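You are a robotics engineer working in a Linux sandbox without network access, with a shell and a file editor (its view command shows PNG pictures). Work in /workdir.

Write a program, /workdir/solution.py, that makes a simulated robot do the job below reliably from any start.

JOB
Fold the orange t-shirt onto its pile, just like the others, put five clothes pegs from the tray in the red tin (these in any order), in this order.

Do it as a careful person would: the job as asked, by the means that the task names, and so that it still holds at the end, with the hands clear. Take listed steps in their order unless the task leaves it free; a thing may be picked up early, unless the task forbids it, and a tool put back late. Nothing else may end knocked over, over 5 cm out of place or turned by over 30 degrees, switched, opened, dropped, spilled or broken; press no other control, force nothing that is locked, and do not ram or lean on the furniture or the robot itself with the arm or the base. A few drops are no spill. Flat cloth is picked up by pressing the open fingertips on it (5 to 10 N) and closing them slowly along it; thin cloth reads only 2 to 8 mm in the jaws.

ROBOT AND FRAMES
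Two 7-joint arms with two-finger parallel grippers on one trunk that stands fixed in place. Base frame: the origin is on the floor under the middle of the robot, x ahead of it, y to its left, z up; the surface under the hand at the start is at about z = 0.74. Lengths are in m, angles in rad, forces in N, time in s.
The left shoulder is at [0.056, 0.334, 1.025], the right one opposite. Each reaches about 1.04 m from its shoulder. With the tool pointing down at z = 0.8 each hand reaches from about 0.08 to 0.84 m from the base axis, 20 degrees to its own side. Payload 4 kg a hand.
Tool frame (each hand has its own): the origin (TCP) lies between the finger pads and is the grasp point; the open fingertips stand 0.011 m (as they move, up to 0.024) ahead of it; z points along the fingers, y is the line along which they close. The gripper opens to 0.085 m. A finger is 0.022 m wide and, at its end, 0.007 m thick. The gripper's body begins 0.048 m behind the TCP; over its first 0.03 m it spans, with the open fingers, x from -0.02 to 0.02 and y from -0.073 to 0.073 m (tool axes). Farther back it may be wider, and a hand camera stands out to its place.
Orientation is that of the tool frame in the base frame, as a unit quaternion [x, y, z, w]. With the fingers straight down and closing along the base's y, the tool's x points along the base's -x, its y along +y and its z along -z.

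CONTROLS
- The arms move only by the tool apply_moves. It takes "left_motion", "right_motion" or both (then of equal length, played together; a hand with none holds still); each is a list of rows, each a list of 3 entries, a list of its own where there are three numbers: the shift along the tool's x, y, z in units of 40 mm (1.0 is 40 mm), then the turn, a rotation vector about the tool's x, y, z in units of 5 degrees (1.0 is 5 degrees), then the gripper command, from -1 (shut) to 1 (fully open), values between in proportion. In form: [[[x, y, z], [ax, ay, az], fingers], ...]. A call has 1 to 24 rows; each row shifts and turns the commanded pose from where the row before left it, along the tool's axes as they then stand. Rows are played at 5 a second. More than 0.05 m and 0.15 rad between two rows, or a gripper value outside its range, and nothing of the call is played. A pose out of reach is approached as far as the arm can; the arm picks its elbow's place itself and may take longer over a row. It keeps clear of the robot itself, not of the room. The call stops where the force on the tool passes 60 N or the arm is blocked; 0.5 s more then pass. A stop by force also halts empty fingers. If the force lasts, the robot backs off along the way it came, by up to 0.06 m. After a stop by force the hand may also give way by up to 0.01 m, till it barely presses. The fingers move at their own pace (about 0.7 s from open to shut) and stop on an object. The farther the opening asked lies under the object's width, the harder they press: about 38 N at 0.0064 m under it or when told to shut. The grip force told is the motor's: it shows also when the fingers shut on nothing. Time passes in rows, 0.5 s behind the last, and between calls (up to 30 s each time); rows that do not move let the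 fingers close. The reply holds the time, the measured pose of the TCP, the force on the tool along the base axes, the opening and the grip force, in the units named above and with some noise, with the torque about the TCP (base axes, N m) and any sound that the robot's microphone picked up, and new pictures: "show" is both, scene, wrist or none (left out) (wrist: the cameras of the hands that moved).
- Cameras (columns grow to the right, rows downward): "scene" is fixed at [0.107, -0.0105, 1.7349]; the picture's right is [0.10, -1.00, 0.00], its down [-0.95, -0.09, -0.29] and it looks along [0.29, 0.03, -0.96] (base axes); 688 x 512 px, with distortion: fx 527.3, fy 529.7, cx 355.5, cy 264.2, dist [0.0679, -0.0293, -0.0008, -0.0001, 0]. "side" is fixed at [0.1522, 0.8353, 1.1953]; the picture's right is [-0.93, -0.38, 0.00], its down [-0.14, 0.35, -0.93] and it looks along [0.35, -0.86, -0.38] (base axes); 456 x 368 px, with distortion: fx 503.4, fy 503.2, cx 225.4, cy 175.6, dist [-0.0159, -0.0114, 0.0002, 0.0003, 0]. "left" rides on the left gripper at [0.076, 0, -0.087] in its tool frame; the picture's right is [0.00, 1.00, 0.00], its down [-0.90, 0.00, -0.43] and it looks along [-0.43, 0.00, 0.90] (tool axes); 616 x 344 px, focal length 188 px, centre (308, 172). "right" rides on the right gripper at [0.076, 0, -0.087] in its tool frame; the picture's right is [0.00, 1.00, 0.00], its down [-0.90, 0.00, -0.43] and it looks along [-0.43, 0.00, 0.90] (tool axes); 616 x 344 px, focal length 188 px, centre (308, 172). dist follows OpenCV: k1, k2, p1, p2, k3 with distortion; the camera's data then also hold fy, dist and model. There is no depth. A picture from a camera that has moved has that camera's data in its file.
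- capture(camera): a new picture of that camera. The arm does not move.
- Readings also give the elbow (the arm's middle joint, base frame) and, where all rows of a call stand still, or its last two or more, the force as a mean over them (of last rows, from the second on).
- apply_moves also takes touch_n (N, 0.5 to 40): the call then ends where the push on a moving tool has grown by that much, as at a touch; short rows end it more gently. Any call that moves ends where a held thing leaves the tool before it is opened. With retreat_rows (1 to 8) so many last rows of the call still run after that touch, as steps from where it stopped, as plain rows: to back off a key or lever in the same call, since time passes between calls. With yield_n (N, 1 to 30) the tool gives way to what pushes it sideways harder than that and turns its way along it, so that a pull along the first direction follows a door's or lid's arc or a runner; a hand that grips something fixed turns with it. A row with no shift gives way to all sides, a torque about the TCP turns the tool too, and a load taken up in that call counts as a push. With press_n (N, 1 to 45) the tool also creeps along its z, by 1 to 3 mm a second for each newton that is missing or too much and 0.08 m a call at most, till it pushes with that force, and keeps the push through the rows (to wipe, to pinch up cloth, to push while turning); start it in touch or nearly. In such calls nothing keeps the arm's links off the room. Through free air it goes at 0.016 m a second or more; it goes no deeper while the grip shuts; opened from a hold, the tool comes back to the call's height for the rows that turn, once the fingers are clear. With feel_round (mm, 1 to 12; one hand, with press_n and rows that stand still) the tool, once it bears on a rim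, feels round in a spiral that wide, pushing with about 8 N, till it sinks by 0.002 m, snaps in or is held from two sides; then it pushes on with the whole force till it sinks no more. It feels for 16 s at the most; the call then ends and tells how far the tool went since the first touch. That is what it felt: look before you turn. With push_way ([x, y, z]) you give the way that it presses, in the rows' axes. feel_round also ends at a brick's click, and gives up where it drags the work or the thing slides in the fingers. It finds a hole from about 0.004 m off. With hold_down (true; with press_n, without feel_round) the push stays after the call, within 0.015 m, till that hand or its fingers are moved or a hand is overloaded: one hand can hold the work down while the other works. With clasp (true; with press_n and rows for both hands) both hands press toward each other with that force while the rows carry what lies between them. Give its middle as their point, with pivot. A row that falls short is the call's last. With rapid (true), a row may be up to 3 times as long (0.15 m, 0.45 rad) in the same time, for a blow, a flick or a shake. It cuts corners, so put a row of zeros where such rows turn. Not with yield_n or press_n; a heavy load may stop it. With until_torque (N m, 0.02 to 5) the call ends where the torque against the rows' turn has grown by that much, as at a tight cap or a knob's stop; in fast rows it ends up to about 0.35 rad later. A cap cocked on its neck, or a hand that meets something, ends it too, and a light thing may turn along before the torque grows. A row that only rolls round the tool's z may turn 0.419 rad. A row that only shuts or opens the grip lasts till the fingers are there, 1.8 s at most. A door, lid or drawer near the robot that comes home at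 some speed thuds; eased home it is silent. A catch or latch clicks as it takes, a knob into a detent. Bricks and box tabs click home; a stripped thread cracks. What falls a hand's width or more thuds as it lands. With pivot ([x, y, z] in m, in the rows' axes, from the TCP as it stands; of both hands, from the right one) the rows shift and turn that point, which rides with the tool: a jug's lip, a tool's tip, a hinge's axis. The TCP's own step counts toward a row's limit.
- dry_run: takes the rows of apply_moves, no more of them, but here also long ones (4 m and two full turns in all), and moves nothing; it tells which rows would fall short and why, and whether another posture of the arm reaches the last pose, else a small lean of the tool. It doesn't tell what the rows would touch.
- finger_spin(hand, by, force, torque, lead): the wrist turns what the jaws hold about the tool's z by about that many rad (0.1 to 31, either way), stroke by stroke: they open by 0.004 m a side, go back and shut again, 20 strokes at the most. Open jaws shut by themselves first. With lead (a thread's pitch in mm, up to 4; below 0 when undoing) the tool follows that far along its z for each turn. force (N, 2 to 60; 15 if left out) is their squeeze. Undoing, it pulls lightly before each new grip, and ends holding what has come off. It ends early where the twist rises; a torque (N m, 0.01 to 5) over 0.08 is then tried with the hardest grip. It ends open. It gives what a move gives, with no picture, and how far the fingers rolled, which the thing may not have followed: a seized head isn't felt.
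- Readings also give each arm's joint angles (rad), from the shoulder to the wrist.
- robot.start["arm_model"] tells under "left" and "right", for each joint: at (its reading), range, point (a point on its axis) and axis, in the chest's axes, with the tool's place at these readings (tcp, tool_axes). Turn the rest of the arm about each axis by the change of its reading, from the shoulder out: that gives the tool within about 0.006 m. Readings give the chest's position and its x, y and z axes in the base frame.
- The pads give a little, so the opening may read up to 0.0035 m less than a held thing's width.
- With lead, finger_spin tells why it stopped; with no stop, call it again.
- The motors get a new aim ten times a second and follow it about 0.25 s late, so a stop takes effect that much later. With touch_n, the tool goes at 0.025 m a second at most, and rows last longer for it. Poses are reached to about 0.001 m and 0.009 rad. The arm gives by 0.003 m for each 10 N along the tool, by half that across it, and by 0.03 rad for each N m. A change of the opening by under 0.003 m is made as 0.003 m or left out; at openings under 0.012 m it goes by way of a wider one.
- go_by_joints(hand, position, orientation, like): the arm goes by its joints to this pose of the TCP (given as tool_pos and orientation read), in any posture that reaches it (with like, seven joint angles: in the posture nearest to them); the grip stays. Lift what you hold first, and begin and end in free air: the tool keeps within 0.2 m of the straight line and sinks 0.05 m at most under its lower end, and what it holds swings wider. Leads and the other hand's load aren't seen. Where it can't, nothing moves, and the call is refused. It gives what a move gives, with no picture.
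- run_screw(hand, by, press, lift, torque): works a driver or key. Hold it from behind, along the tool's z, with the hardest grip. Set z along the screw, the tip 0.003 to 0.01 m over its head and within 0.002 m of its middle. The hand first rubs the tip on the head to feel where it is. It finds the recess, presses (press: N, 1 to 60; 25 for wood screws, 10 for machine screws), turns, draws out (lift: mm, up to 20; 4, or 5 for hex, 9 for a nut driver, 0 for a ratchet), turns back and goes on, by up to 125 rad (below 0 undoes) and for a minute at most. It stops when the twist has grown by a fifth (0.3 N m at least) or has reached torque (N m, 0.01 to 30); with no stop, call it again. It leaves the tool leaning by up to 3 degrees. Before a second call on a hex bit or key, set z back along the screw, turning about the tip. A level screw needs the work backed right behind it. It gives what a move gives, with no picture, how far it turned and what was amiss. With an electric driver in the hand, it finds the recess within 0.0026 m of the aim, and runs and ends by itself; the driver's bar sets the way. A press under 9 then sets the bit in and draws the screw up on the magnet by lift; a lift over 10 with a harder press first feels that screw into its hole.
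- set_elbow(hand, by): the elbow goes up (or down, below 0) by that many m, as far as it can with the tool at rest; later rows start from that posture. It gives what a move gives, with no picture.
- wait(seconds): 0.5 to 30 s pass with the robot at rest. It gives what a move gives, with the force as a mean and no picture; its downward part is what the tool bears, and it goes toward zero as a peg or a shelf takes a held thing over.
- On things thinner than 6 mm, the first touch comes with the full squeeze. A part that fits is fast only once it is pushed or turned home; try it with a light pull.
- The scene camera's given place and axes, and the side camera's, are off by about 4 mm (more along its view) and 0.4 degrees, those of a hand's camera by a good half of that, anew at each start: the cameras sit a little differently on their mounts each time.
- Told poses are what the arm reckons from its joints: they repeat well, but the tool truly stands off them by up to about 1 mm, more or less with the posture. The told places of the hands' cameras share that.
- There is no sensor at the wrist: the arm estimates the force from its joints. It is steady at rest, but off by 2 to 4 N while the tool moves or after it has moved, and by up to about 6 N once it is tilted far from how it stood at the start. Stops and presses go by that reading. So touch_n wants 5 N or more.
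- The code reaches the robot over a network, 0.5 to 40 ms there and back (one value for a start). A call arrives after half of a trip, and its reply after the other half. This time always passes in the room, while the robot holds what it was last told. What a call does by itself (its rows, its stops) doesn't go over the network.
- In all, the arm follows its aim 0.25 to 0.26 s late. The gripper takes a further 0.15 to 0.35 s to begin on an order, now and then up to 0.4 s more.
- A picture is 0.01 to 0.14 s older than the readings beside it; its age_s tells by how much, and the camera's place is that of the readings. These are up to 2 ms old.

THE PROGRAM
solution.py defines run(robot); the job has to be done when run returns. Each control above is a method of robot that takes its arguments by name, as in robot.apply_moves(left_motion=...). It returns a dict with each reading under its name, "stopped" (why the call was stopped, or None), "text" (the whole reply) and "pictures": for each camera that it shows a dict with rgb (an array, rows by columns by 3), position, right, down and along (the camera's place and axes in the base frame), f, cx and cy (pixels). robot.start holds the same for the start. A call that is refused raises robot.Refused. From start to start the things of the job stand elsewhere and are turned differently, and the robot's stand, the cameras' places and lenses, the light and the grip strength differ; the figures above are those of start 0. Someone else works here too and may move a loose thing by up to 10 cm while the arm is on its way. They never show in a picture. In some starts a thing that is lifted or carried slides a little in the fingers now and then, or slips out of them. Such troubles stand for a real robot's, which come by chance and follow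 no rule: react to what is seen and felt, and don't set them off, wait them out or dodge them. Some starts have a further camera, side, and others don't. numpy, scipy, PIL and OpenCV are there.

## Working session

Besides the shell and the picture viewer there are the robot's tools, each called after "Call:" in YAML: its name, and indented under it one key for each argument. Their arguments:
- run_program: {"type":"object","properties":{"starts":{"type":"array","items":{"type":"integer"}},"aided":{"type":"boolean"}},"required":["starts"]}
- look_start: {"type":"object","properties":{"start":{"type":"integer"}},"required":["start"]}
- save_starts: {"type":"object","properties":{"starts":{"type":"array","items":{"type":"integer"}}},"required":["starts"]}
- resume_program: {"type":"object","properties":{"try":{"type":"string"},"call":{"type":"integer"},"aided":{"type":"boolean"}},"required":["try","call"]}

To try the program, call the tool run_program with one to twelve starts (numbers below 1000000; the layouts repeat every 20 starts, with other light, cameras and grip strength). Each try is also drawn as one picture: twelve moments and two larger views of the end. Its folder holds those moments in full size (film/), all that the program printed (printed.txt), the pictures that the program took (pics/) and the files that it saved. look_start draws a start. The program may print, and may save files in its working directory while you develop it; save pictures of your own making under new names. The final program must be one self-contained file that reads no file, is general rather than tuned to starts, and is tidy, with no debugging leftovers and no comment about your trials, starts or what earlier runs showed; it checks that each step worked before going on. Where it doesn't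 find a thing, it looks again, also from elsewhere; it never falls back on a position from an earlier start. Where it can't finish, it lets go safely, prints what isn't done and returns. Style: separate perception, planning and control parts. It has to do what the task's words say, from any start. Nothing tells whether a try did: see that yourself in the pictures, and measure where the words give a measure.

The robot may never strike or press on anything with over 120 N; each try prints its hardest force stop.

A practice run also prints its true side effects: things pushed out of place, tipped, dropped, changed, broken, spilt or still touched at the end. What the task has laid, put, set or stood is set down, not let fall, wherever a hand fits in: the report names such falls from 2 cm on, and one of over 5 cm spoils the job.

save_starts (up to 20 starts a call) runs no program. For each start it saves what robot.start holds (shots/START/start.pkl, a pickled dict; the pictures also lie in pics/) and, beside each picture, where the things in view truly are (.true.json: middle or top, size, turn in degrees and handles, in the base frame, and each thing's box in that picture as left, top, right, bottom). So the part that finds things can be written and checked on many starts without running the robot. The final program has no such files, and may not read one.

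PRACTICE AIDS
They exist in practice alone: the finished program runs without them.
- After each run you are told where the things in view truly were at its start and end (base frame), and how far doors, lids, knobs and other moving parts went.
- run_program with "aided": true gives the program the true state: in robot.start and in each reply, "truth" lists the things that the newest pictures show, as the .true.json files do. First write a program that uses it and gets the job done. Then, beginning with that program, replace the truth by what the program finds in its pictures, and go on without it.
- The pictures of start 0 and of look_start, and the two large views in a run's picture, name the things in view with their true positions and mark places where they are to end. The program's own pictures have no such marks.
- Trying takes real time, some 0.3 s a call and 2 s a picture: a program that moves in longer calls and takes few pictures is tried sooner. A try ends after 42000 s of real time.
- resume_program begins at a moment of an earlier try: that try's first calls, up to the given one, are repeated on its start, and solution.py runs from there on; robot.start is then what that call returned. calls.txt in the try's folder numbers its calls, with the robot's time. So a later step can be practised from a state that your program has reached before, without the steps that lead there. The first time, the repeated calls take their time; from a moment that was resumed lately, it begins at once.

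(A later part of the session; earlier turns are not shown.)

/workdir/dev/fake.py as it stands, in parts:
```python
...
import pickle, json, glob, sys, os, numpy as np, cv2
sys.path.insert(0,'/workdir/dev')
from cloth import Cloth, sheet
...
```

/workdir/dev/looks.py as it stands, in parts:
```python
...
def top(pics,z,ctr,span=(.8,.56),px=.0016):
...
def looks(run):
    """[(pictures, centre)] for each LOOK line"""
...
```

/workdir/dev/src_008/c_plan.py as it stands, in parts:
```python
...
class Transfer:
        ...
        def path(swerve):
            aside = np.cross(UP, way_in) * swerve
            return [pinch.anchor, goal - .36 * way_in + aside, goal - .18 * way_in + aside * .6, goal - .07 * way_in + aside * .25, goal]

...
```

```bash
cd /workdir; for n in 0 3 6 8 17 19; do echo == $n; grep -nE "LOOK|MISS|!" runs/009_start$n/log.txt | cut -c1-260 | tail -9; done; tail -4 runs/009_start0/log.txt | cut -c1-400; cat dev/looks.py
```

```text
== 0
10:     ! stopped in row 3 (right hand): the force on the tool changed by as much as was asked; the commanded pose now lies on the row's line, as far along as the tool got
21:LOOK mid [ 0.471 -0.664] yaw 2.4 0.364 x 0.287 flanks 0.138 -0.140 area 0.0961 hidden 0.00
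28:LOOK mid [ 0.584 -0.203] yaw -0.1 0.704 x 0.758 flanks 0.249 -0.252 area 0.3718 hidden 0.00
44:LOOK mid [ 0.585 -0.319] yaw -0.2 0.701 x 0.513 flanks 0.251 -0.128 area 0.2730 hidden 0.00
59:LOOK mid [ 0.582 -0.209] yaw -0.1 0.704 x 0.286 flanks 0.141 -0.139 area 0.1898 hidden 0.00
74:LOOK mid [ 0.401 -0.207] yaw -0.6 0.337 x 0.291 flanks 0.144 -0.143 area 0.0932 hidden 0.00
== 3
10:     ! stopped in row 4 (right hand): the force on the tool changed by as much as was asked; the commanded pose now lies on the row's line, as far along as the tool got
21:LOOK mid [ 0.53  -0.752] yaw 4.0 0.363 x 0.288 flanks 0.139 -0.140 area 0.0960 hidden 0.00
28:LOOK mid [ 0.63 -0.25] yaw -0.1 0.697 x 0.752 flanks 0.246 -0.249 area 0.3653 hidden 0.00
44:LOOK mid [ 0.627 -0.365] yaw -0.6 0.696 x 0.510 flanks 0.253 -0.130 area 0.2713 hidden 0.00
59:LOOK mid [ 0.626 -0.251] yaw 0.2 0.696 x 0.276 flanks 0.134 -0.133 area 0.1804 hidden 0.00
71:LOOK mid [ 0.595 -0.252] yaw 0.3 0.697 x 0.274 flanks 0.135 -0.130 area 0.1797 hidden 0.00
86:LOOK mid [ 0.404 -0.25 ] yaw 0.5 0.345 x 0.279 flanks 0.137 -0.136 area 0.0886 hidden 0.00
== 6
10:     ! stopped in row 5 (right hand): the force on the tool changed by as much as was asked; the commanded pose now lies on the row's line, as far along as the tool got
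21:LOOK mid [ 0.555 -0.61 ] yaw 14.2 0.366 x 0.291 flanks 0.141 -0.141 area 0.0978 hidden 0.00
28:LOOK mid [ 0.681 -0.105] yaw 0.1 0.706 x 0.758 flanks 0.252 -0.249 area 0.3724 hidden 0.00
44:LOOK mid [ 0.678 -0.222] yaw -0.4 0.699 x 0.514 flanks 0.254 -0.128 area 0.2756 hidden 0.00
59:LOOK mid [ 0.678 -0.11 ] yaw -0.3 0.701 x 0.284 flanks 0.141 -0.140 area 0.1908 hidden 0.00
71:LOOK mid [ 0.642 -0.109] yaw -0.1 0.704 x 0.282 flanks 0.139 -0.139 area 0.1902 hidden 0.00
86:LOOK mid [ 0.448 -0.111] yaw -1.0 0.327 x 0.287 flanks 0.142 -0.140 area 0.0911 hidden 0.00
103:LOOK mid [ 0.789 -0.26 ] yaw -38.9 0.288 x 0.339 flanks 0.167 -0.167 area 0.0934 hidden 0.00
122:LOOK mid [ 0.551 -0.613] yaw 11.1 0.372 x 0.299 flanks 0.148 -0.146 area 0.1013 hidden 0.00
== 8
60:LOOK mid [ 0.583 -0.106] yaw -0.6 0.704 x 0.301 flanks 0.143 -0.147 area 0.1985 hidden 0.00
64:carry        t=115.2 real=1755 | l [0.315, -0.007, 0.792] MISS 0.062 q=[0.604, 0.651, -0.565, 2.527, -0.675, -0.723, 0.515] F=[1.7, -0.5, 0.2] w=0.0044 g=3 | r [0.326, -0.212, 0.802] MISS 0.069 q=[-1.196, 1.054, -0.96, 2.534, -0.377, 0.052, 2.578] F=[1.9, -
65:     ! right hand out of reach, approached as far as the arm can: row 11 (row 11: joint 4 at its end (1 is at the shoulder); short by 0.003 m and 0.052 rad)
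67:let_go       t=117.7 real=1870 | l [0.313, -0.006, 0.792] MISS 0.104 q=[0.468, 0.735, -0.782, 2.529, -0.81, -0.841, 0.672] F=[0.7, 0.4, -0.4] w=0.0356 g=0 | r [0.325, -0.213, 0.802] MISS 0.110 q=[-1.197, 1.056, -0.955, 2.532, -0.375, 0.065, 2.576] F=[1.4, -
68:     ! left hand out of reach, approached as far as the arm can: row 5 (row 5: joint 4 at its end (1 is at the shoulder); short by 0.025 m and 0.0 rad)
69:     ! right hand out of reach, approached as far as the arm can: row 5 (row 5: joint 4 at its end (1 is at the shoulder); short by 0.027 m and 0.0 rad)
78:LOOK mid [ 0.409 -0.105] yaw 1.2 0.353 x 0.305 flanks 0.149 -0.148 area 0.1028 hidden 0.00
95:LOOK mid [ 0.754 -0.229] yaw 43.3 0.361 x 0.301 flanks 0.147 -0.148 area 0.1045 hidden 0.00
114:LOOK mid [ 0.445 -0.548] yaw -1.2 0.371 x 0.309 flanks 0.151 -0.150 area 0.1097 hidden 0.00
== 17
10:     ! stopped in row 4 (right hand): the force on the tool changed by as much as was asked; the commanded pose now lies on the row's line, as far along as the tool got
21:LOOK mid [ 0.5   -0.752] yaw 7.1 0.363 x 0.289 flanks 0.140 -0.139 area 0.0963 hidden 0.00
28:LOOK mid [ 0.582 -0.246] yaw -0.1 0.704 x 0.756 flanks 0.248 -0.250 area 0.3700 hidden 0.00
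44:LOOK mid [ 0.582 -0.354] yaw -0.8 0.700 x 0.523 flanks 0.257 -0.143 area 0.2827 hidden 0.00
59:LOOK mid [ 0.579 -0.236] yaw -0.6 0.700 x 0.280 flanks 0.136 -0.138 area 0.1838 hidden 0.00
74:LOOK mid [ 0.402 -0.235] yaw -0.2 0.332 x 0.276 flanks 0.137 -0.136 area 0.0877 hidden 0.00
== 19
10:     ! stopped in row 3 (right hand): the force on the tool changed by as much as was asked; the commanded pose now lies on the row's line, as far along as the tool got
21:LOOK mid [ 0.517 -0.666] yaw -1.3 0.362 x 0.287 flanks 0.141 -0.142 area 0.0971 hidden 0.00
28:LOOK mid [ 0.682 -0.197] yaw 0.1 0.704 x 0.758 flanks 0.248 -0.250 area 0.3713 hidden 0.00
44:LOOK mid [ 0.681 -0.308] yaw -0.0 0.698 x 0.528 flanks 0.260 -0.138 area 0.2839 hidden 0.00
59:LOOK mid [ 0.681 -0.19 ] yaw 0.8 0.701 x 0.292 flanks 0.142 -0.141 area 0.1919 hidden 0.00
71:LOOK mid [ 0.626 -0.191] yaw 0.7 0.706 x 0.290 flanks 0.141 -0.140 area 0.1918 hidden 0.00
86:LOOK mid [ 0.547 -0.189] yaw 1.1 0.348 x 0.292 flanks 0.141 -0.145 area 0.0961 hidden 0.00
103:LOOK mid [ 0.854 -0.373] yaw 34.6 0.350 x 0.295 flanks 0.145 -0.144 area 0.0972 hidden 0.00
122:LOOK mid [ 0.511 -0.668] yaw -4.2 0.370 x 0.303 flanks 0.148 -0.150 area 0.1033 hidden 0.00
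TOW Frame(origin=array([ 0.38471341, -0.20641454,  0.74      ]), yaw=np.float64(179.41446853070372)) [([0.38, -0.21], 179), ([0.47, -0.16], 172), ([0.56, -0.14], 163), ([0.64, -0.13], 150), ([0.7, -0.15], 135), ([0.75, -0.18], 117), ([0.77, -0.22], 97), ([0.78, -0.27], 77), ([0.76, -0.31], 56), ([0.76, -0.33], 50)]
pinch        t=128.4 real=2042 | r [0.558, -0.093, 0.744] F=[0.3, -1.5, 2.3] w=0.0624 g=1
pinch        t=132.0 real=2193 | r [0.53, -0.091, 0.75] F=[3.6, -2.1, 7.1] w=0.0076 g=19
   truth [[0.251, -0.278, 0.76], [0.262, -0.15, 0.757], [0.379, -0.284, 0.756], [0.369, -0.148, 0.746]] [0.294, -0.182, 0.751] 0.782 0.26
# looks.py RUNPREFIX k[,k..] z span px : top views (ortho) of the k-th LOOK, all starts
import sys,glob,pickle,cv2,numpy as np,re
sys.path.insert(0,'/workdir'); 
def top(pics,z,ctr,span=(.8,.56),px=.0016):
    X=ctr[0]+span[0]/2-np.arange(0,span[0],px); Y=ctr[1]+span[1]/2-np.arange(0,span[1],px)
    G=np.stack(np.broadcast_arrays(X[:,None],Y[None,:],z),-1); acc=0; W=1e-12
    for p in pics:
        r=G-np.array(p['position']); d=np.maximum(r@p['along'],1e-6)
        c=(p['f']*(r@p['right'])/d+p['cx']-.5).astype('f4'); w=(p['f']*(r@p['down'])/d+p['cy']-.5).astype('f4')
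        half=np.array([(0,.63),(.46,.63),(.44,.48),(.3,.32),(.3,.09),(.51,.07),(.74,.34),(.95,.39),(1.7,.8),(1.7,1),(0,1)]); m=np.ones(p['rgb'].shape[:2],'f4')
        for s in(1,-1): cv2.fillPoly(m,[(half*(s,1)*p['f']+(p['cx'],p['cy'])).astype('i4')],0)
        k=(cv2.remap(m,c,w,cv2.INTER_LINEAR)>.99)*(-r[...,2]/np.linalg.norm(r,axis=-1))**24
        acc=acc+k[...,None]*cv2.remap(p['rgb'][...,::-1].astype('f4'),c,w,cv2.INTER_CUBIC); W=W+k
    im=np.clip(acc/W[...,None],0,255).astype('u1').copy()
    for x in np.arange(0,1.3,.1):
        i=int((X[0]-x)/px)
        if 0<=i<len(X): cv2.putText(im,'-%.1f'%x,(0,i+3),0,.35,(255,255,255))
    for y in np.arange(-1.1,.6,.1):
        j=int((Y[0]-y)/px)
        if 0<=j<len(Y): cv2.putText(im,'|%.1f'%y,(j-1,len(X)-3),0,.35,(255,255,255))
    return im
def looks(run):
    """[(pictures, centre)] for each LOOK line"""
    fs=[f for f in sorted(glob.glob(run+'/snap_*_look.pkl'))]; out=[]; n=0; i=0
    lines=open(run+'/log.txt').read().split('\n')
    total=sum(l.startswith('view') for l in lines); extra=len(fs)-total; i=extra
    for l in lines:
        if l.startswith('view'): n+=1
        elif l.startswith('LOOK'):
            out.append((fs[i:i+n],[float(x) for x in re.search(r'\[(.*?)\]',l).group(1).split()])); i+=n; n=0
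        elif l[:1].isalpha() and n: i+=n; n=0
    return out
if __name__=='__main__':
    runs=sorted(glob.glob('/workdir/runs/%s*'%sys.argv[1]),key=lambda r:int(r.split('start')[1])); ks=[int(k) for k in sys.argv[2].split(',')]; z=float(sys.argv[3]); span=eval(sys.argv[4]); ims=[]
    for k in ks:
      for run in runs:
        try: fs,ctr=looks(run)[k]
        except IndexError: continue
        p=[q for f in fs for q in pickle.load(open(f,'rb')).values()]
        im=top(p,z,ctr,span,float(sys.argv[5]) if len(sys.argv)>5 else .0016); cv2.putText(im,run.split('/')[-1]+' #%d'%k,(30,12),0,.45,(0,255,255)); ims.append(im)
    n=max(1,1900//ims[0].shape[1]); n=min(n,len(ims),len(runs)); n=3 if n in(4,5) and len(runs)==6 else n
    ims+=[ims[0]*0]*(-len(ims)%n)
    cv2.imwrite('/tmp/a.jpg',np.vstack([np.hstack(ims[i:i+n]) for i in range(0,len(ims),n)]))
```

```bash
cd /workdir && cat > dev/pick.py <<'E'
# pick.py RUNPREFIX span px n:k:z ... : chosen LOOK top views
import sys; sys.path.insert(0,'/workdir/dev')
from looks import *
span=eval(sys.argv[2]); px=float(sys.argv[3]); ims=[]
for a in sys.argv[4:]:
    n,k,z=a.split(':'); run=glob.glob('/workdir/runs/%s*_start%s'%(sys.argv[1],n))[-1]; fs,ctr=looks(run)[int(k)]
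    im=top([q for f in fs for q in pickle.load(open(f,'rb')).values()],float(z),ctr,span,px); cv2.putText(im,a,(30,12),0,.45,(0,255,255)); ims.append(im)
n=min(len(ims),max(1,1700//ims[0].shape[1])); ims+=[ims[0]*0]*(-len(ims)%n)
cv2.imwrite('/tmp/a.jpg',np.vstack([np.hstack(ims[i:i+n]) for i in range(0,len(ims),n)]))
E
python3 dev/pick.py 009 "(.48,.44)" .0009 0:-1:.76 3:-1:.76 17:-1:.76 6:-3:.76 8:-3:.76 19:-3:.76 6:-1:.785 8:-1:.785 19:-1:.785
```

```text
(no output)
```

View /tmp/a.jpg

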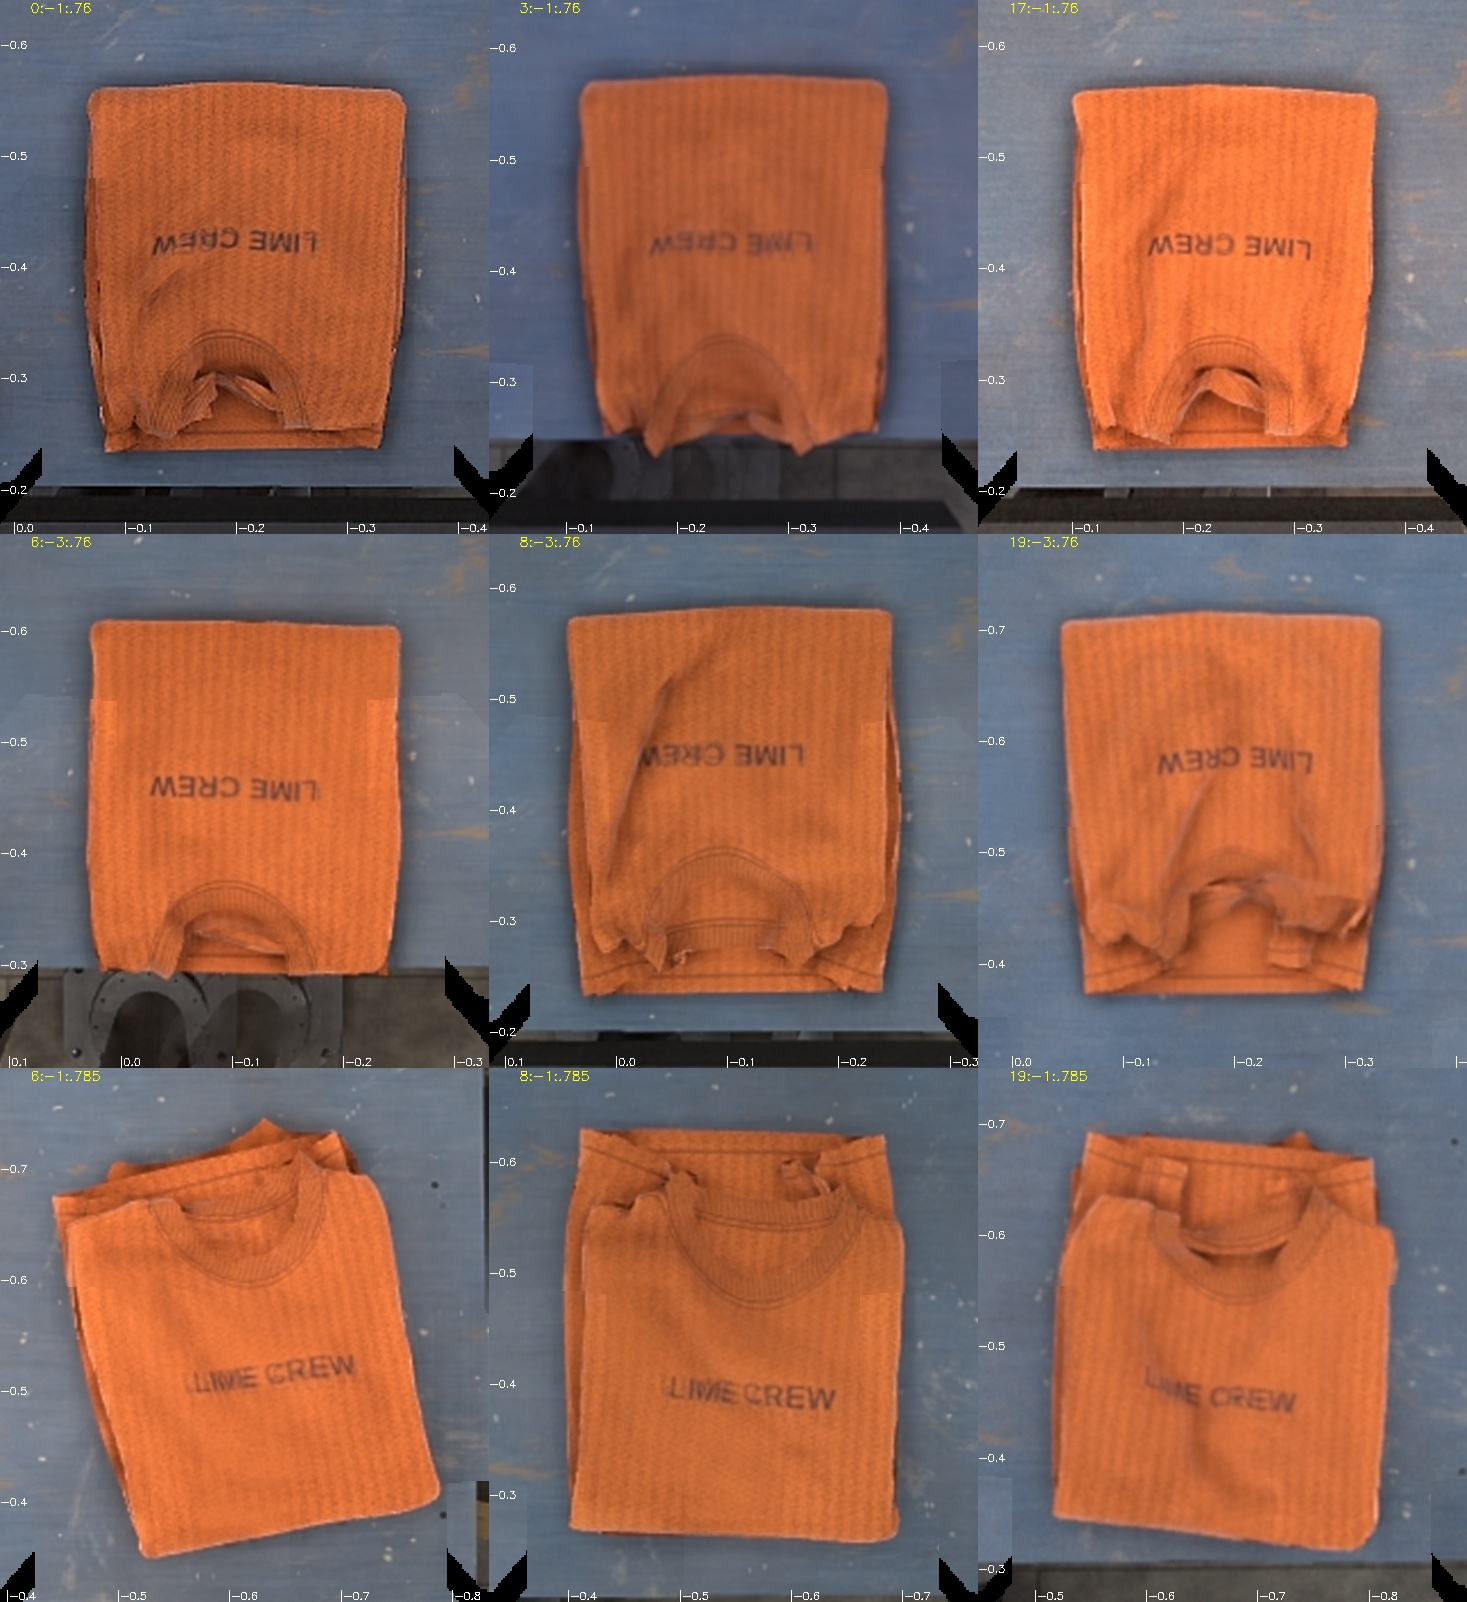

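```bash
cd /workdir && ls runs/009_start0 | head -8; tail -4 runs/009_start0/calls.txt | cut -c1-500; tail -3 runs/009_start3/calls.txt | cut -c1-400; sed -n '60,73p' runs/009_start0/log.txt | cut -c1-230;  sed -n '87,122p' runs/009_start6/log.txt | grep -v view | cut -c1-200
```

```text
calls.txt
film
film.png
log.txt
pics
printed.txt
snap_00_look.pkl
snap_01_look.pkl
89 132.0 s capture
90 132.0 s capture
91 132.1 s capture
92 133.8 s apply_moves
102 150.2 s capture
103 150.2 s capture
104 152.3 s apply_moves
pinch        t=100.1 real=1291 | l [0.889, -0.088, 0.751] F=[0.5, 0.3, 2.2] w=0.0504 g=0 | r [0.886, -0.33, 0.747] F=[1.2, -1.1, -1.8] w=0.0504 g=0
pinch        t=103.3 real=1397 | l [0.876, -0.108, 0.75] F=[2.7, 1.6, 6.3] w=0.0040 g=7 | r [0.87, -0.313, 0.748] F=[4.1, -2.4, 6.7] w=0.0032 g=38
   truth [[0.258, -0.279, 0.763], [0.272, -0.156, 0.775], [0.771, -0.285, 0.758], [0.778, -0.148, 0.762]] [0.912, -0.196, 0.742] 0.776 0.52
carry        t=110.6 real=1785 | l [0.269, -0.107, 0.778] F=[1.6, 0.2, 2.3] w=0.0040 g=7 | r [0.273, -0.308, 0.776] F=[1.3, -0.6, 1.3] w=0.0028 g=37
   truth [[0.249, -0.279, 0.76], [0.26, -0.153, 0.757], [0.375, -0.286, 0.756], [0.367, -0.15, 0.746]] [0.294, -0.183, 0.75] 0.791 0.27
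let_go       t=113.0 real=1927 | l [0.226, -0.081, 0.778] F=[1.9, 0.7, 2.4] w=0.0352 g=0 | r [0.228, -0.333, 0.777] F=[0.3, -0.8, 0.7] w=0.0348 g=0
lift_off     t=114.3 real=1966 | l [0.242, -0.033, 0.87] F=[0.5, -1.0, 2.3] w=0.0352 g=0 | r [0.245, -0.382, 0.869] F=[-0.1, -0.5, -0.6] w=0.0348 g=0
   truth [[0.25, -0.279, 0.76], [0.261, -0.152, 0.757], [0.376, -0.286, 0.756], [0.368, -0.15, 0.746]] [0.293, -0.183, 0.75] 0.783 0.27
view         t=119.6 real=1985 | l [0.42, 0.22, 1.05] F=[-0.3, 0.7, 0.8] w=0.0852 g=0 | r [0.492, -0.209, 1.008] F=[0.2, -2.0, -2.1] w=0.0852 g=0
   truth [[0.25, -0.279, 0.76], [0.261, -0.152, 0.757], [0.376, -0.286, 0.756], [0.368, -0.15, 0.746]] [0.293, -0.183, 0.75] 0.783 0.27
view         t=122.5 real=1996 | l [0.42, 0.22, 1.05] F=[-0.2, -0.2, 2.2] w=0.0852 g=0 | r [0.32, -0.136, 1.009] F=[1.5, -3.0, -1.0] w=0.0852 g=0
   truth [[0.25, -0.279, 0.76], [0.261, -0.152, 0.757], [0.376, -0.286, 0.756], [0.368, -0.15, 0.746]] [0.293, -0.183, 0.75] 0.783 0.27
view         t=124.1 real=2004 | l [0.42, 0.22, 1.05] F=[-0.9, 0.9, 0.6] w=0.0852 g=0 | r [0.319, -0.281, 1.008] F=[0.4, -0.7, -2.1] w=0.0852 g=0
   truth [[0.25, -0.279, 0.76], [0.261, -0.152, 0.757], [0.376, -0.286, 0.756], [0.368, -0.15, 0.746]] [0.293, -0.183, 0.75] 0.783 0.27
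TOW Frame(origin=array([ 0.4274622 , -0.11048175,  0.74      ]), yaw=np.float64(179.03030076199582)) [([0.43, -0.11], 179), ([0.52, -0.07], 171), ([0.6, -0.05], 160), ([0.67, -0.06], 146), ([0.72, -0.
pinch        t=145.8 real=2457 | r [0.604, -0.001, 0.745] F=[1.7, -1.4, 1.5] w=0.0623 g=1
pinch        t=149.3 real=2559 | r [0.576, 0.002, 0.749] F=[4.0, -0.8, 6.8] w=0.0097 g=23
   truth [[0.3, -0.206, 0.757], [0.315, -0.006, 0.749], [0.413, -0.181, 0.767], [0.472, -0.083, 0.749]] [0.325, -0.091, 0.746] 0.78 0.25
carry        t=157.1 real=2857 | r [0.788, -0.425, 0.76] F=[0.5, 0.8, 1.0] w=0.0076 g=18
   truth [[0.807, -0.067, 0.758], [0.96, -0.206, 0.751], [0.759, -0.179, 0.769], [0.796, -0.283, 0.747]] [0.886, -0.16, 0.746] 0.783 0.26
let_go       t=159.9 real=2933 | r [0.774, -0.453, 0.765] F=[1.5, -0.7, -0.5] w=0.0504 g=0
lift_off     t=161.1 real=2942 | r [0.768, -0.452, 0.875] F=[0.7, 0.6, 0.9] w=0.0504 g=0
   truth [[0.807, -0.067, 0.758], [0.96, -0.205, 0.751], [0.758, -0.178, 0.769], [0.796, -0.283, 0.747]] [0.886, -0.16, 0.746] 0.78 0.27
   truth [[0.807, -0.067, 0.758], [0.96, -0.205, 0.751], [0.758, -0.178, 0.769], [0.796, -0.283, 0.747]] [0.886, -0.16, 0.746] 0.78 0.27
   truth [[0.807, -0.067, 0.758], [0.96, -0.205, 0.751], [0.758, -0.178, 0.769], [0.796, -0.283, 0.747]] [0.886, -0.16, 0.746] 0.78 0.27
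   truth [[0.807, -0.067, 0.758], [0.96, -0.205, 0.751], [0.758, -0.178, 0.769], [0.796, -0.283, 0.747]] [0.886, -0.16, 0.746] 0.78 0.27
   truth pile [0.561, -0.604, 0.769] -75.0
LOOK mid [ 0.789 -0.26 ] yaw -38.9 0.288 x 0.339 flanks 0.167 -0.167 area 0.0934 hidden 0.00
TOW Frame(origin=array([ 0.7993103 , -0.24685976,  0.74      ]), yaw=np.float64(51.065952750119024)) [([0.8, -0.25], 51), ([0.77, -0.33], 41), ([0.73, -0.4], 30), ([0.68, -0.48], 21), ([0.61, -0.55], 
pinch        t=169.6 real=2972 | r [0.778, -0.456, 0.748] F=[1.0, -0.4, 1.2] w=0.0623 g=0
pinch        t=173.2 real=3082 | r [0.799, -0.431, 0.749] F=[0.1, -1.8, 7.8] w=0.0072 g=12
   truth [[0.807, -0.067, 0.758], [0.96, -0.205, 0.75], [0.758, -0.178, 0.769], [0.797, -0.283, 0.748]] [0.886, -0.16, 0.746] 0.779 0.26
carry        t=180.5 real=3304 | r [0.417, -0.762, 0.794] F=[1.7, 0.8, 1.2] w=0.0068 g=12
   truth [[0.673, -0.47, 0.799], [0.707, -0.676, 0.79], [0.557, -0.535, 0.807], [0.527, -0.631, 0.784]] [0.681, -0.596, 0.785] 0.822 0.28
let_go       t=183.3 real=3377 | r [0.389, -0.77, 0.798] F=[0.5, -0.8, -0.9] w=0.0500 g=0
lift_off     t=184.4 real=3400 | r [0.389, -0.77, 0.909] F=[1.6, -0.6, -0.6] w=0.0500 g=0
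   truth [[0.673, -0.469, 0.799], [0.707, -0.676, 0.79], [0.557, -0.534, 0.807], [0.527, -0.631, 0.784]] [0.681, -0.596, 0.785] 0.822 0.28
   truth [[0.673, -0.469, 0.799], [0.707, -0.676, 0.79], [0.557, -0.534, 0.807], [0.527, -0.631, 0.784]] [0.681, -0.596, 0.785] 0.822 0.28
   truth pile [0.561, -0.604, 0.769] -75.0
   truth [[0.673, -0.469, 0.799], [0.707, -0.676, 0.79], [0.557, -0.534, 0.807], [0.527, -0.631, 0.784]] [0.681, -0.596, 0.785] 0.822 0.28
   truth pile [0.561, -0.604, 0.769] -75.0
   truth [[0.673, -0.469, 0.799], [0.707, -0.676, 0.79], [0.557, -0.534, 0.807], [0.527, -0.631, 0.784]] [0.681, -0.596, 0.785] 0.822 0.28
   truth pile [0.561, -0.604, 0.769] -75.0
LOOK mid [ 0.551 -0.613] yaw 11.1 0.372 x 0.299 flanks 0.148 -0.146 area 0.1013 hidden 0.00
```

View /workdir/runs/009_start0/film.png

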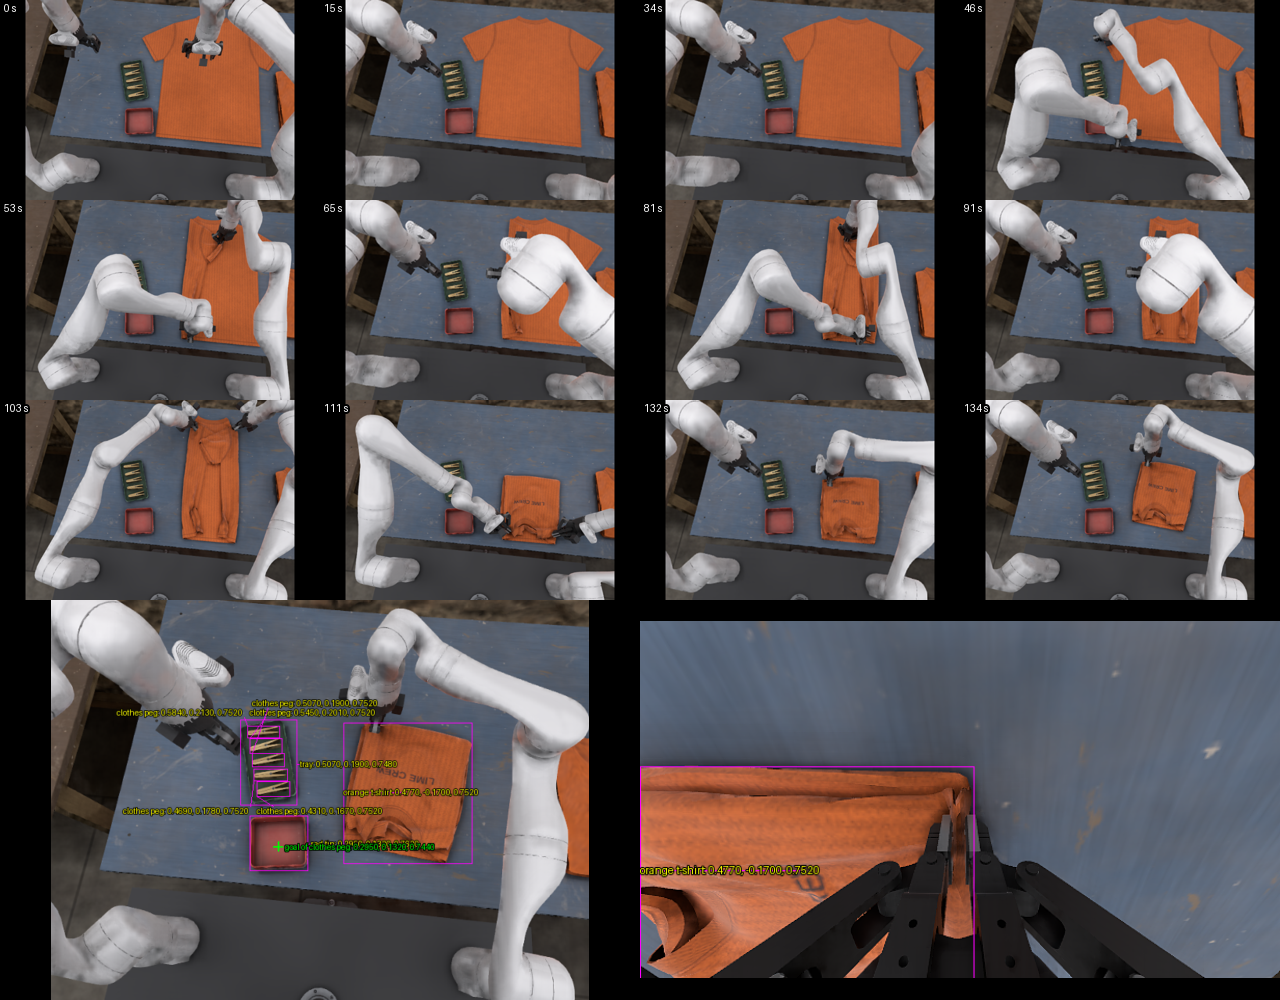

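```bash
cd /workdir && ls runs/009_start6/film runs/009_start6/pics | tr '\n' ' ' | cut -c1-600; ls runs/009_start6/*.pkl | tail -12; cat dev/row.py; python3 - <<'E'
import pickle
for n in range(20): print(n, list(pickle.load(open(f'/workdir/shots/{n}/start.pkl','rb'))['pictures']), end='; ')
E
```

```text
runs/009_start6/film: 00_0s.png 01_21s.png 02_42s.png 03_55s.png 04_74s.png 05_86s.png 06_108s.png 07_127s.png 08_139s.png 09_157s.png 10_173s.png 11_191s.png  runs/009_start6/pics: 000_left.json 000_left.png 000_right.json 000_right.png 000_scene.json 000_scene.png 000_side.json 000_side.png 005_right.json 005_right.png 007_right.json 007_right.png 015_right.json 015_right.png 017_right.json 017_right.png 019_right.json 019_right.png 022_right.json 022_right.png 024_right.json 024_right.png 027_right.json 027_right.png 031_scene.json 031_scene.png 032_side.json 032_side.png 033_left.json 033_
runs/009_start6/snap_30_pinch.pkl
runs/009_start6/snap_31_down.pkl
runs/009_start6/snap_32_off.pkl
runs/009_start6/snap_33_look.pkl
runs/009_start6/snap_34_look.pkl
runs/009_start6/snap_35_look.pkl
runs/009_start6/snap_36_pinch.pkl
runs/009_start6/snap_37_down.pkl
runs/009_start6/snap_38_off.pkl
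runs/009_start6/snap_39_look.pkl
runs/009_start6/snap_40_look.pkl
runs/009_start6/snap_41_look.pkl
# row.py RUNS(comma) height names cam [crop x0,x1,y0,y1 fractions]: one row per run
import sys,glob,pickle,cv2,numpy as np
H=int(sys.argv[2]); rows=[]; cr=eval(sys.argv[5]) if len(sys.argv)>5 else (0,1,0,1)
for r in sys.argv[1].split(','):
    run=sorted(glob.glob('/workdir/runs/%s'%r))[-1]; ims=[]; fs=sorted(glob.glob(run+'/snap_*.pkl'))
    sel=sys.argv[3]
    if sel[0]=='[': fs=eval('[f for f in fs if "look" not in f]'+sel)
    else: fs=[f for f in fs if any(s in f.split('snap_')[1] for s in sel.split(','))]
    for f in fs:
        d=pickle.load(open(f,'rb'))
        for cam in sys.argv[4].split(','):
            if cam not in d: continue
            im=d[cam]['rgb'][...,::-1]; h,w=im.shape[:2]; im=np.ascontiguousarray(im[int(cr[2]*h):int(cr[3]*h),int(cr[0]*w):int(cr[1]*w)])
            im=cv2.resize(im,(im.shape[1]*H//im.shape[0],H),interpolation=cv2.INTER_AREA); cv2.putText(im,r[-7:]+' '+f.split('snap_')[1][:-4],(4,12),0,.42,(0,255,255)); ims.append(im)
    if ims: rows.append(np.hstack(ims))
W=max(r.shape[1] for r in rows); cv2.imwrite('/tmp/a.jpg',np.vstack([np.pad(r,((0,0),(0,W-r.shape[1]),(0,0))) for r in rows]))
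0 ['scene', 'right', 'left', 'side']; 1 ['scene', 'right', 'left', 'side']; 2 ['scene', 'right', 'left', 'side']; 3 ['scene', 'right', 'left', 'side']; 4 ['scene', 'right', 'left', 'side']; 5 ['scene', 'right', 'left', 'side']; 6 ['scene', 'right', 'left', 'side']; 7 ['scene', 'right', 'left', 'side']; 8 ['scene', 'right', 'left', 'side']; 9 ['scene', 'right', 'left', 'side']; 10 ['scene', 'right', 'left', 'side']; 11 ['scene', 'right', 'left', 'side']; 12 ['scene', 'right', 'left', 'side']; 13 ['scene', 'right', 'left', 'side']; 14 ['scene', 'right', 'left', 'side']; 15 ['scene', 'right', 'left', 'side']; 16 ['scene', 'right', 'left', 'side']; 17 ['scene', 'right', 'left', 'side']; 18 ['scene', 'right', 'left', 'side']; 19 ['scene', 'right', 'left', 'side']; 
```

View /workdir/runs/009_start6/film.png

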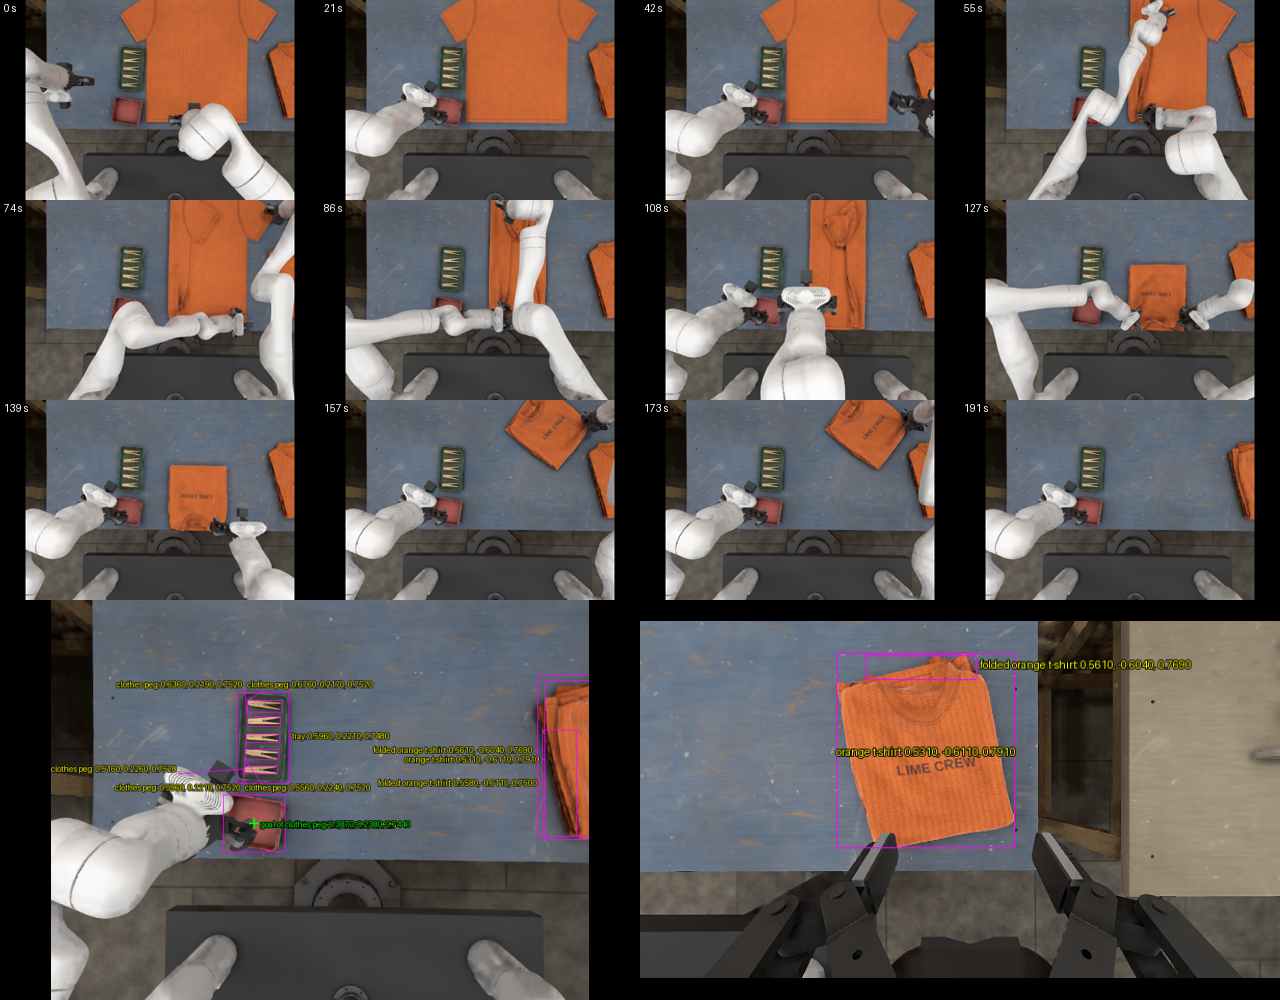

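```bash
cd /workdir && python3 - <<'E'
import glob,pickle,cv2,numpy as np
ims=[]
for n in (0,1,4,7,9,13,15,16):
    p=pickle.load(open(f'shots/{n}/start.pkl','rb'))['pictures']['left']; ims.append(p['rgb'][...,::-1])
cv2.imwrite('/tmp/a.jpg',np.vstack([np.hstack(ims[i:i+2]) for i in (0,2,4,6)]))
import json
d=json.load(open(glob.glob('shots/4/pics/*left.true.json')[0])); print(json.dumps(d)[:1500])
E
```

```text
{"time_s": 0.0, "things": [{"name": "orange t-shirt", "centre": [0.65, -0.25, 0.742], "corners": [[0.823, -0.622, 0.742], [0.823, 0.121, 0.742], [0.283, -0.001, 0.742], [0.283, -0.499, 0.742]], "top_z": 0.747, "own_corners": [[0.283, -0.499, 0.742], [0.283, -0.001, 0.742], [0.832, 0.112, 0.741], [0.832, -0.612, 0.741]], "lies_open": 1.0, "neck": [0.963, -0.25, 0.742], "box": [0, 0, 279, 271]}, {"name": "clothes peg", "centre": [0.622, 0.123, 0.752], "size": [0.08, 0.018, 0.016], "yaw": -105.0, "tilt": 0, "foot_top_z": [0.744, 0.76], "box": [250, 169, 288, 186]}, {"name": "peg tin", "top": [0.336, 0.106, 0.744], "size": [0.124, 0.114], "yaw": -102.0}, {"name": "clothes peg", "centre": [0.582, 0.131, 0.752], "size": [0.08, 0.018, 0.016], "yaw": -97.0, "tilt": 0, "foot_top_z": [0.744, 0.76], "box": [252, 155, 290, 168]}, {"name": "clothes peg", "centre": [0.465, 0.156, 0.752], "size": [0.08, 0.018, 0.016], "yaw": -99.0, "tilt": 0, "foot_top_z": [0.744, 0.76], "box": [257, 96, 301, 112]}, {"name": "clothes peg", "centre": [0.543, 0.14, 0.752], "size": [0.08, 0.018, 0.016], "yaw": -100.0, "tilt": 0, "foot_top_z": [0.744, 0.76], "box": [253, 137, 294, 152]}, {"name": "clothes peg", "centre": [0.504, 0.148, 0.752], "size": [0.08, 0.018, 0.016], "yaw": -106.0, "tilt": 0, "foot_top_z": [0.744, 0.76], "box": [255, 115, 297, 135]}, {"name": "tray", "centre": [0.543, 0.14,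 0.748], "size": [0.115, 0.215, 0.016], "yaw": -102.0, "tilt": 0, "foot_top_z": [0.74, 0.756], "box": [243, 84, 311, 
```

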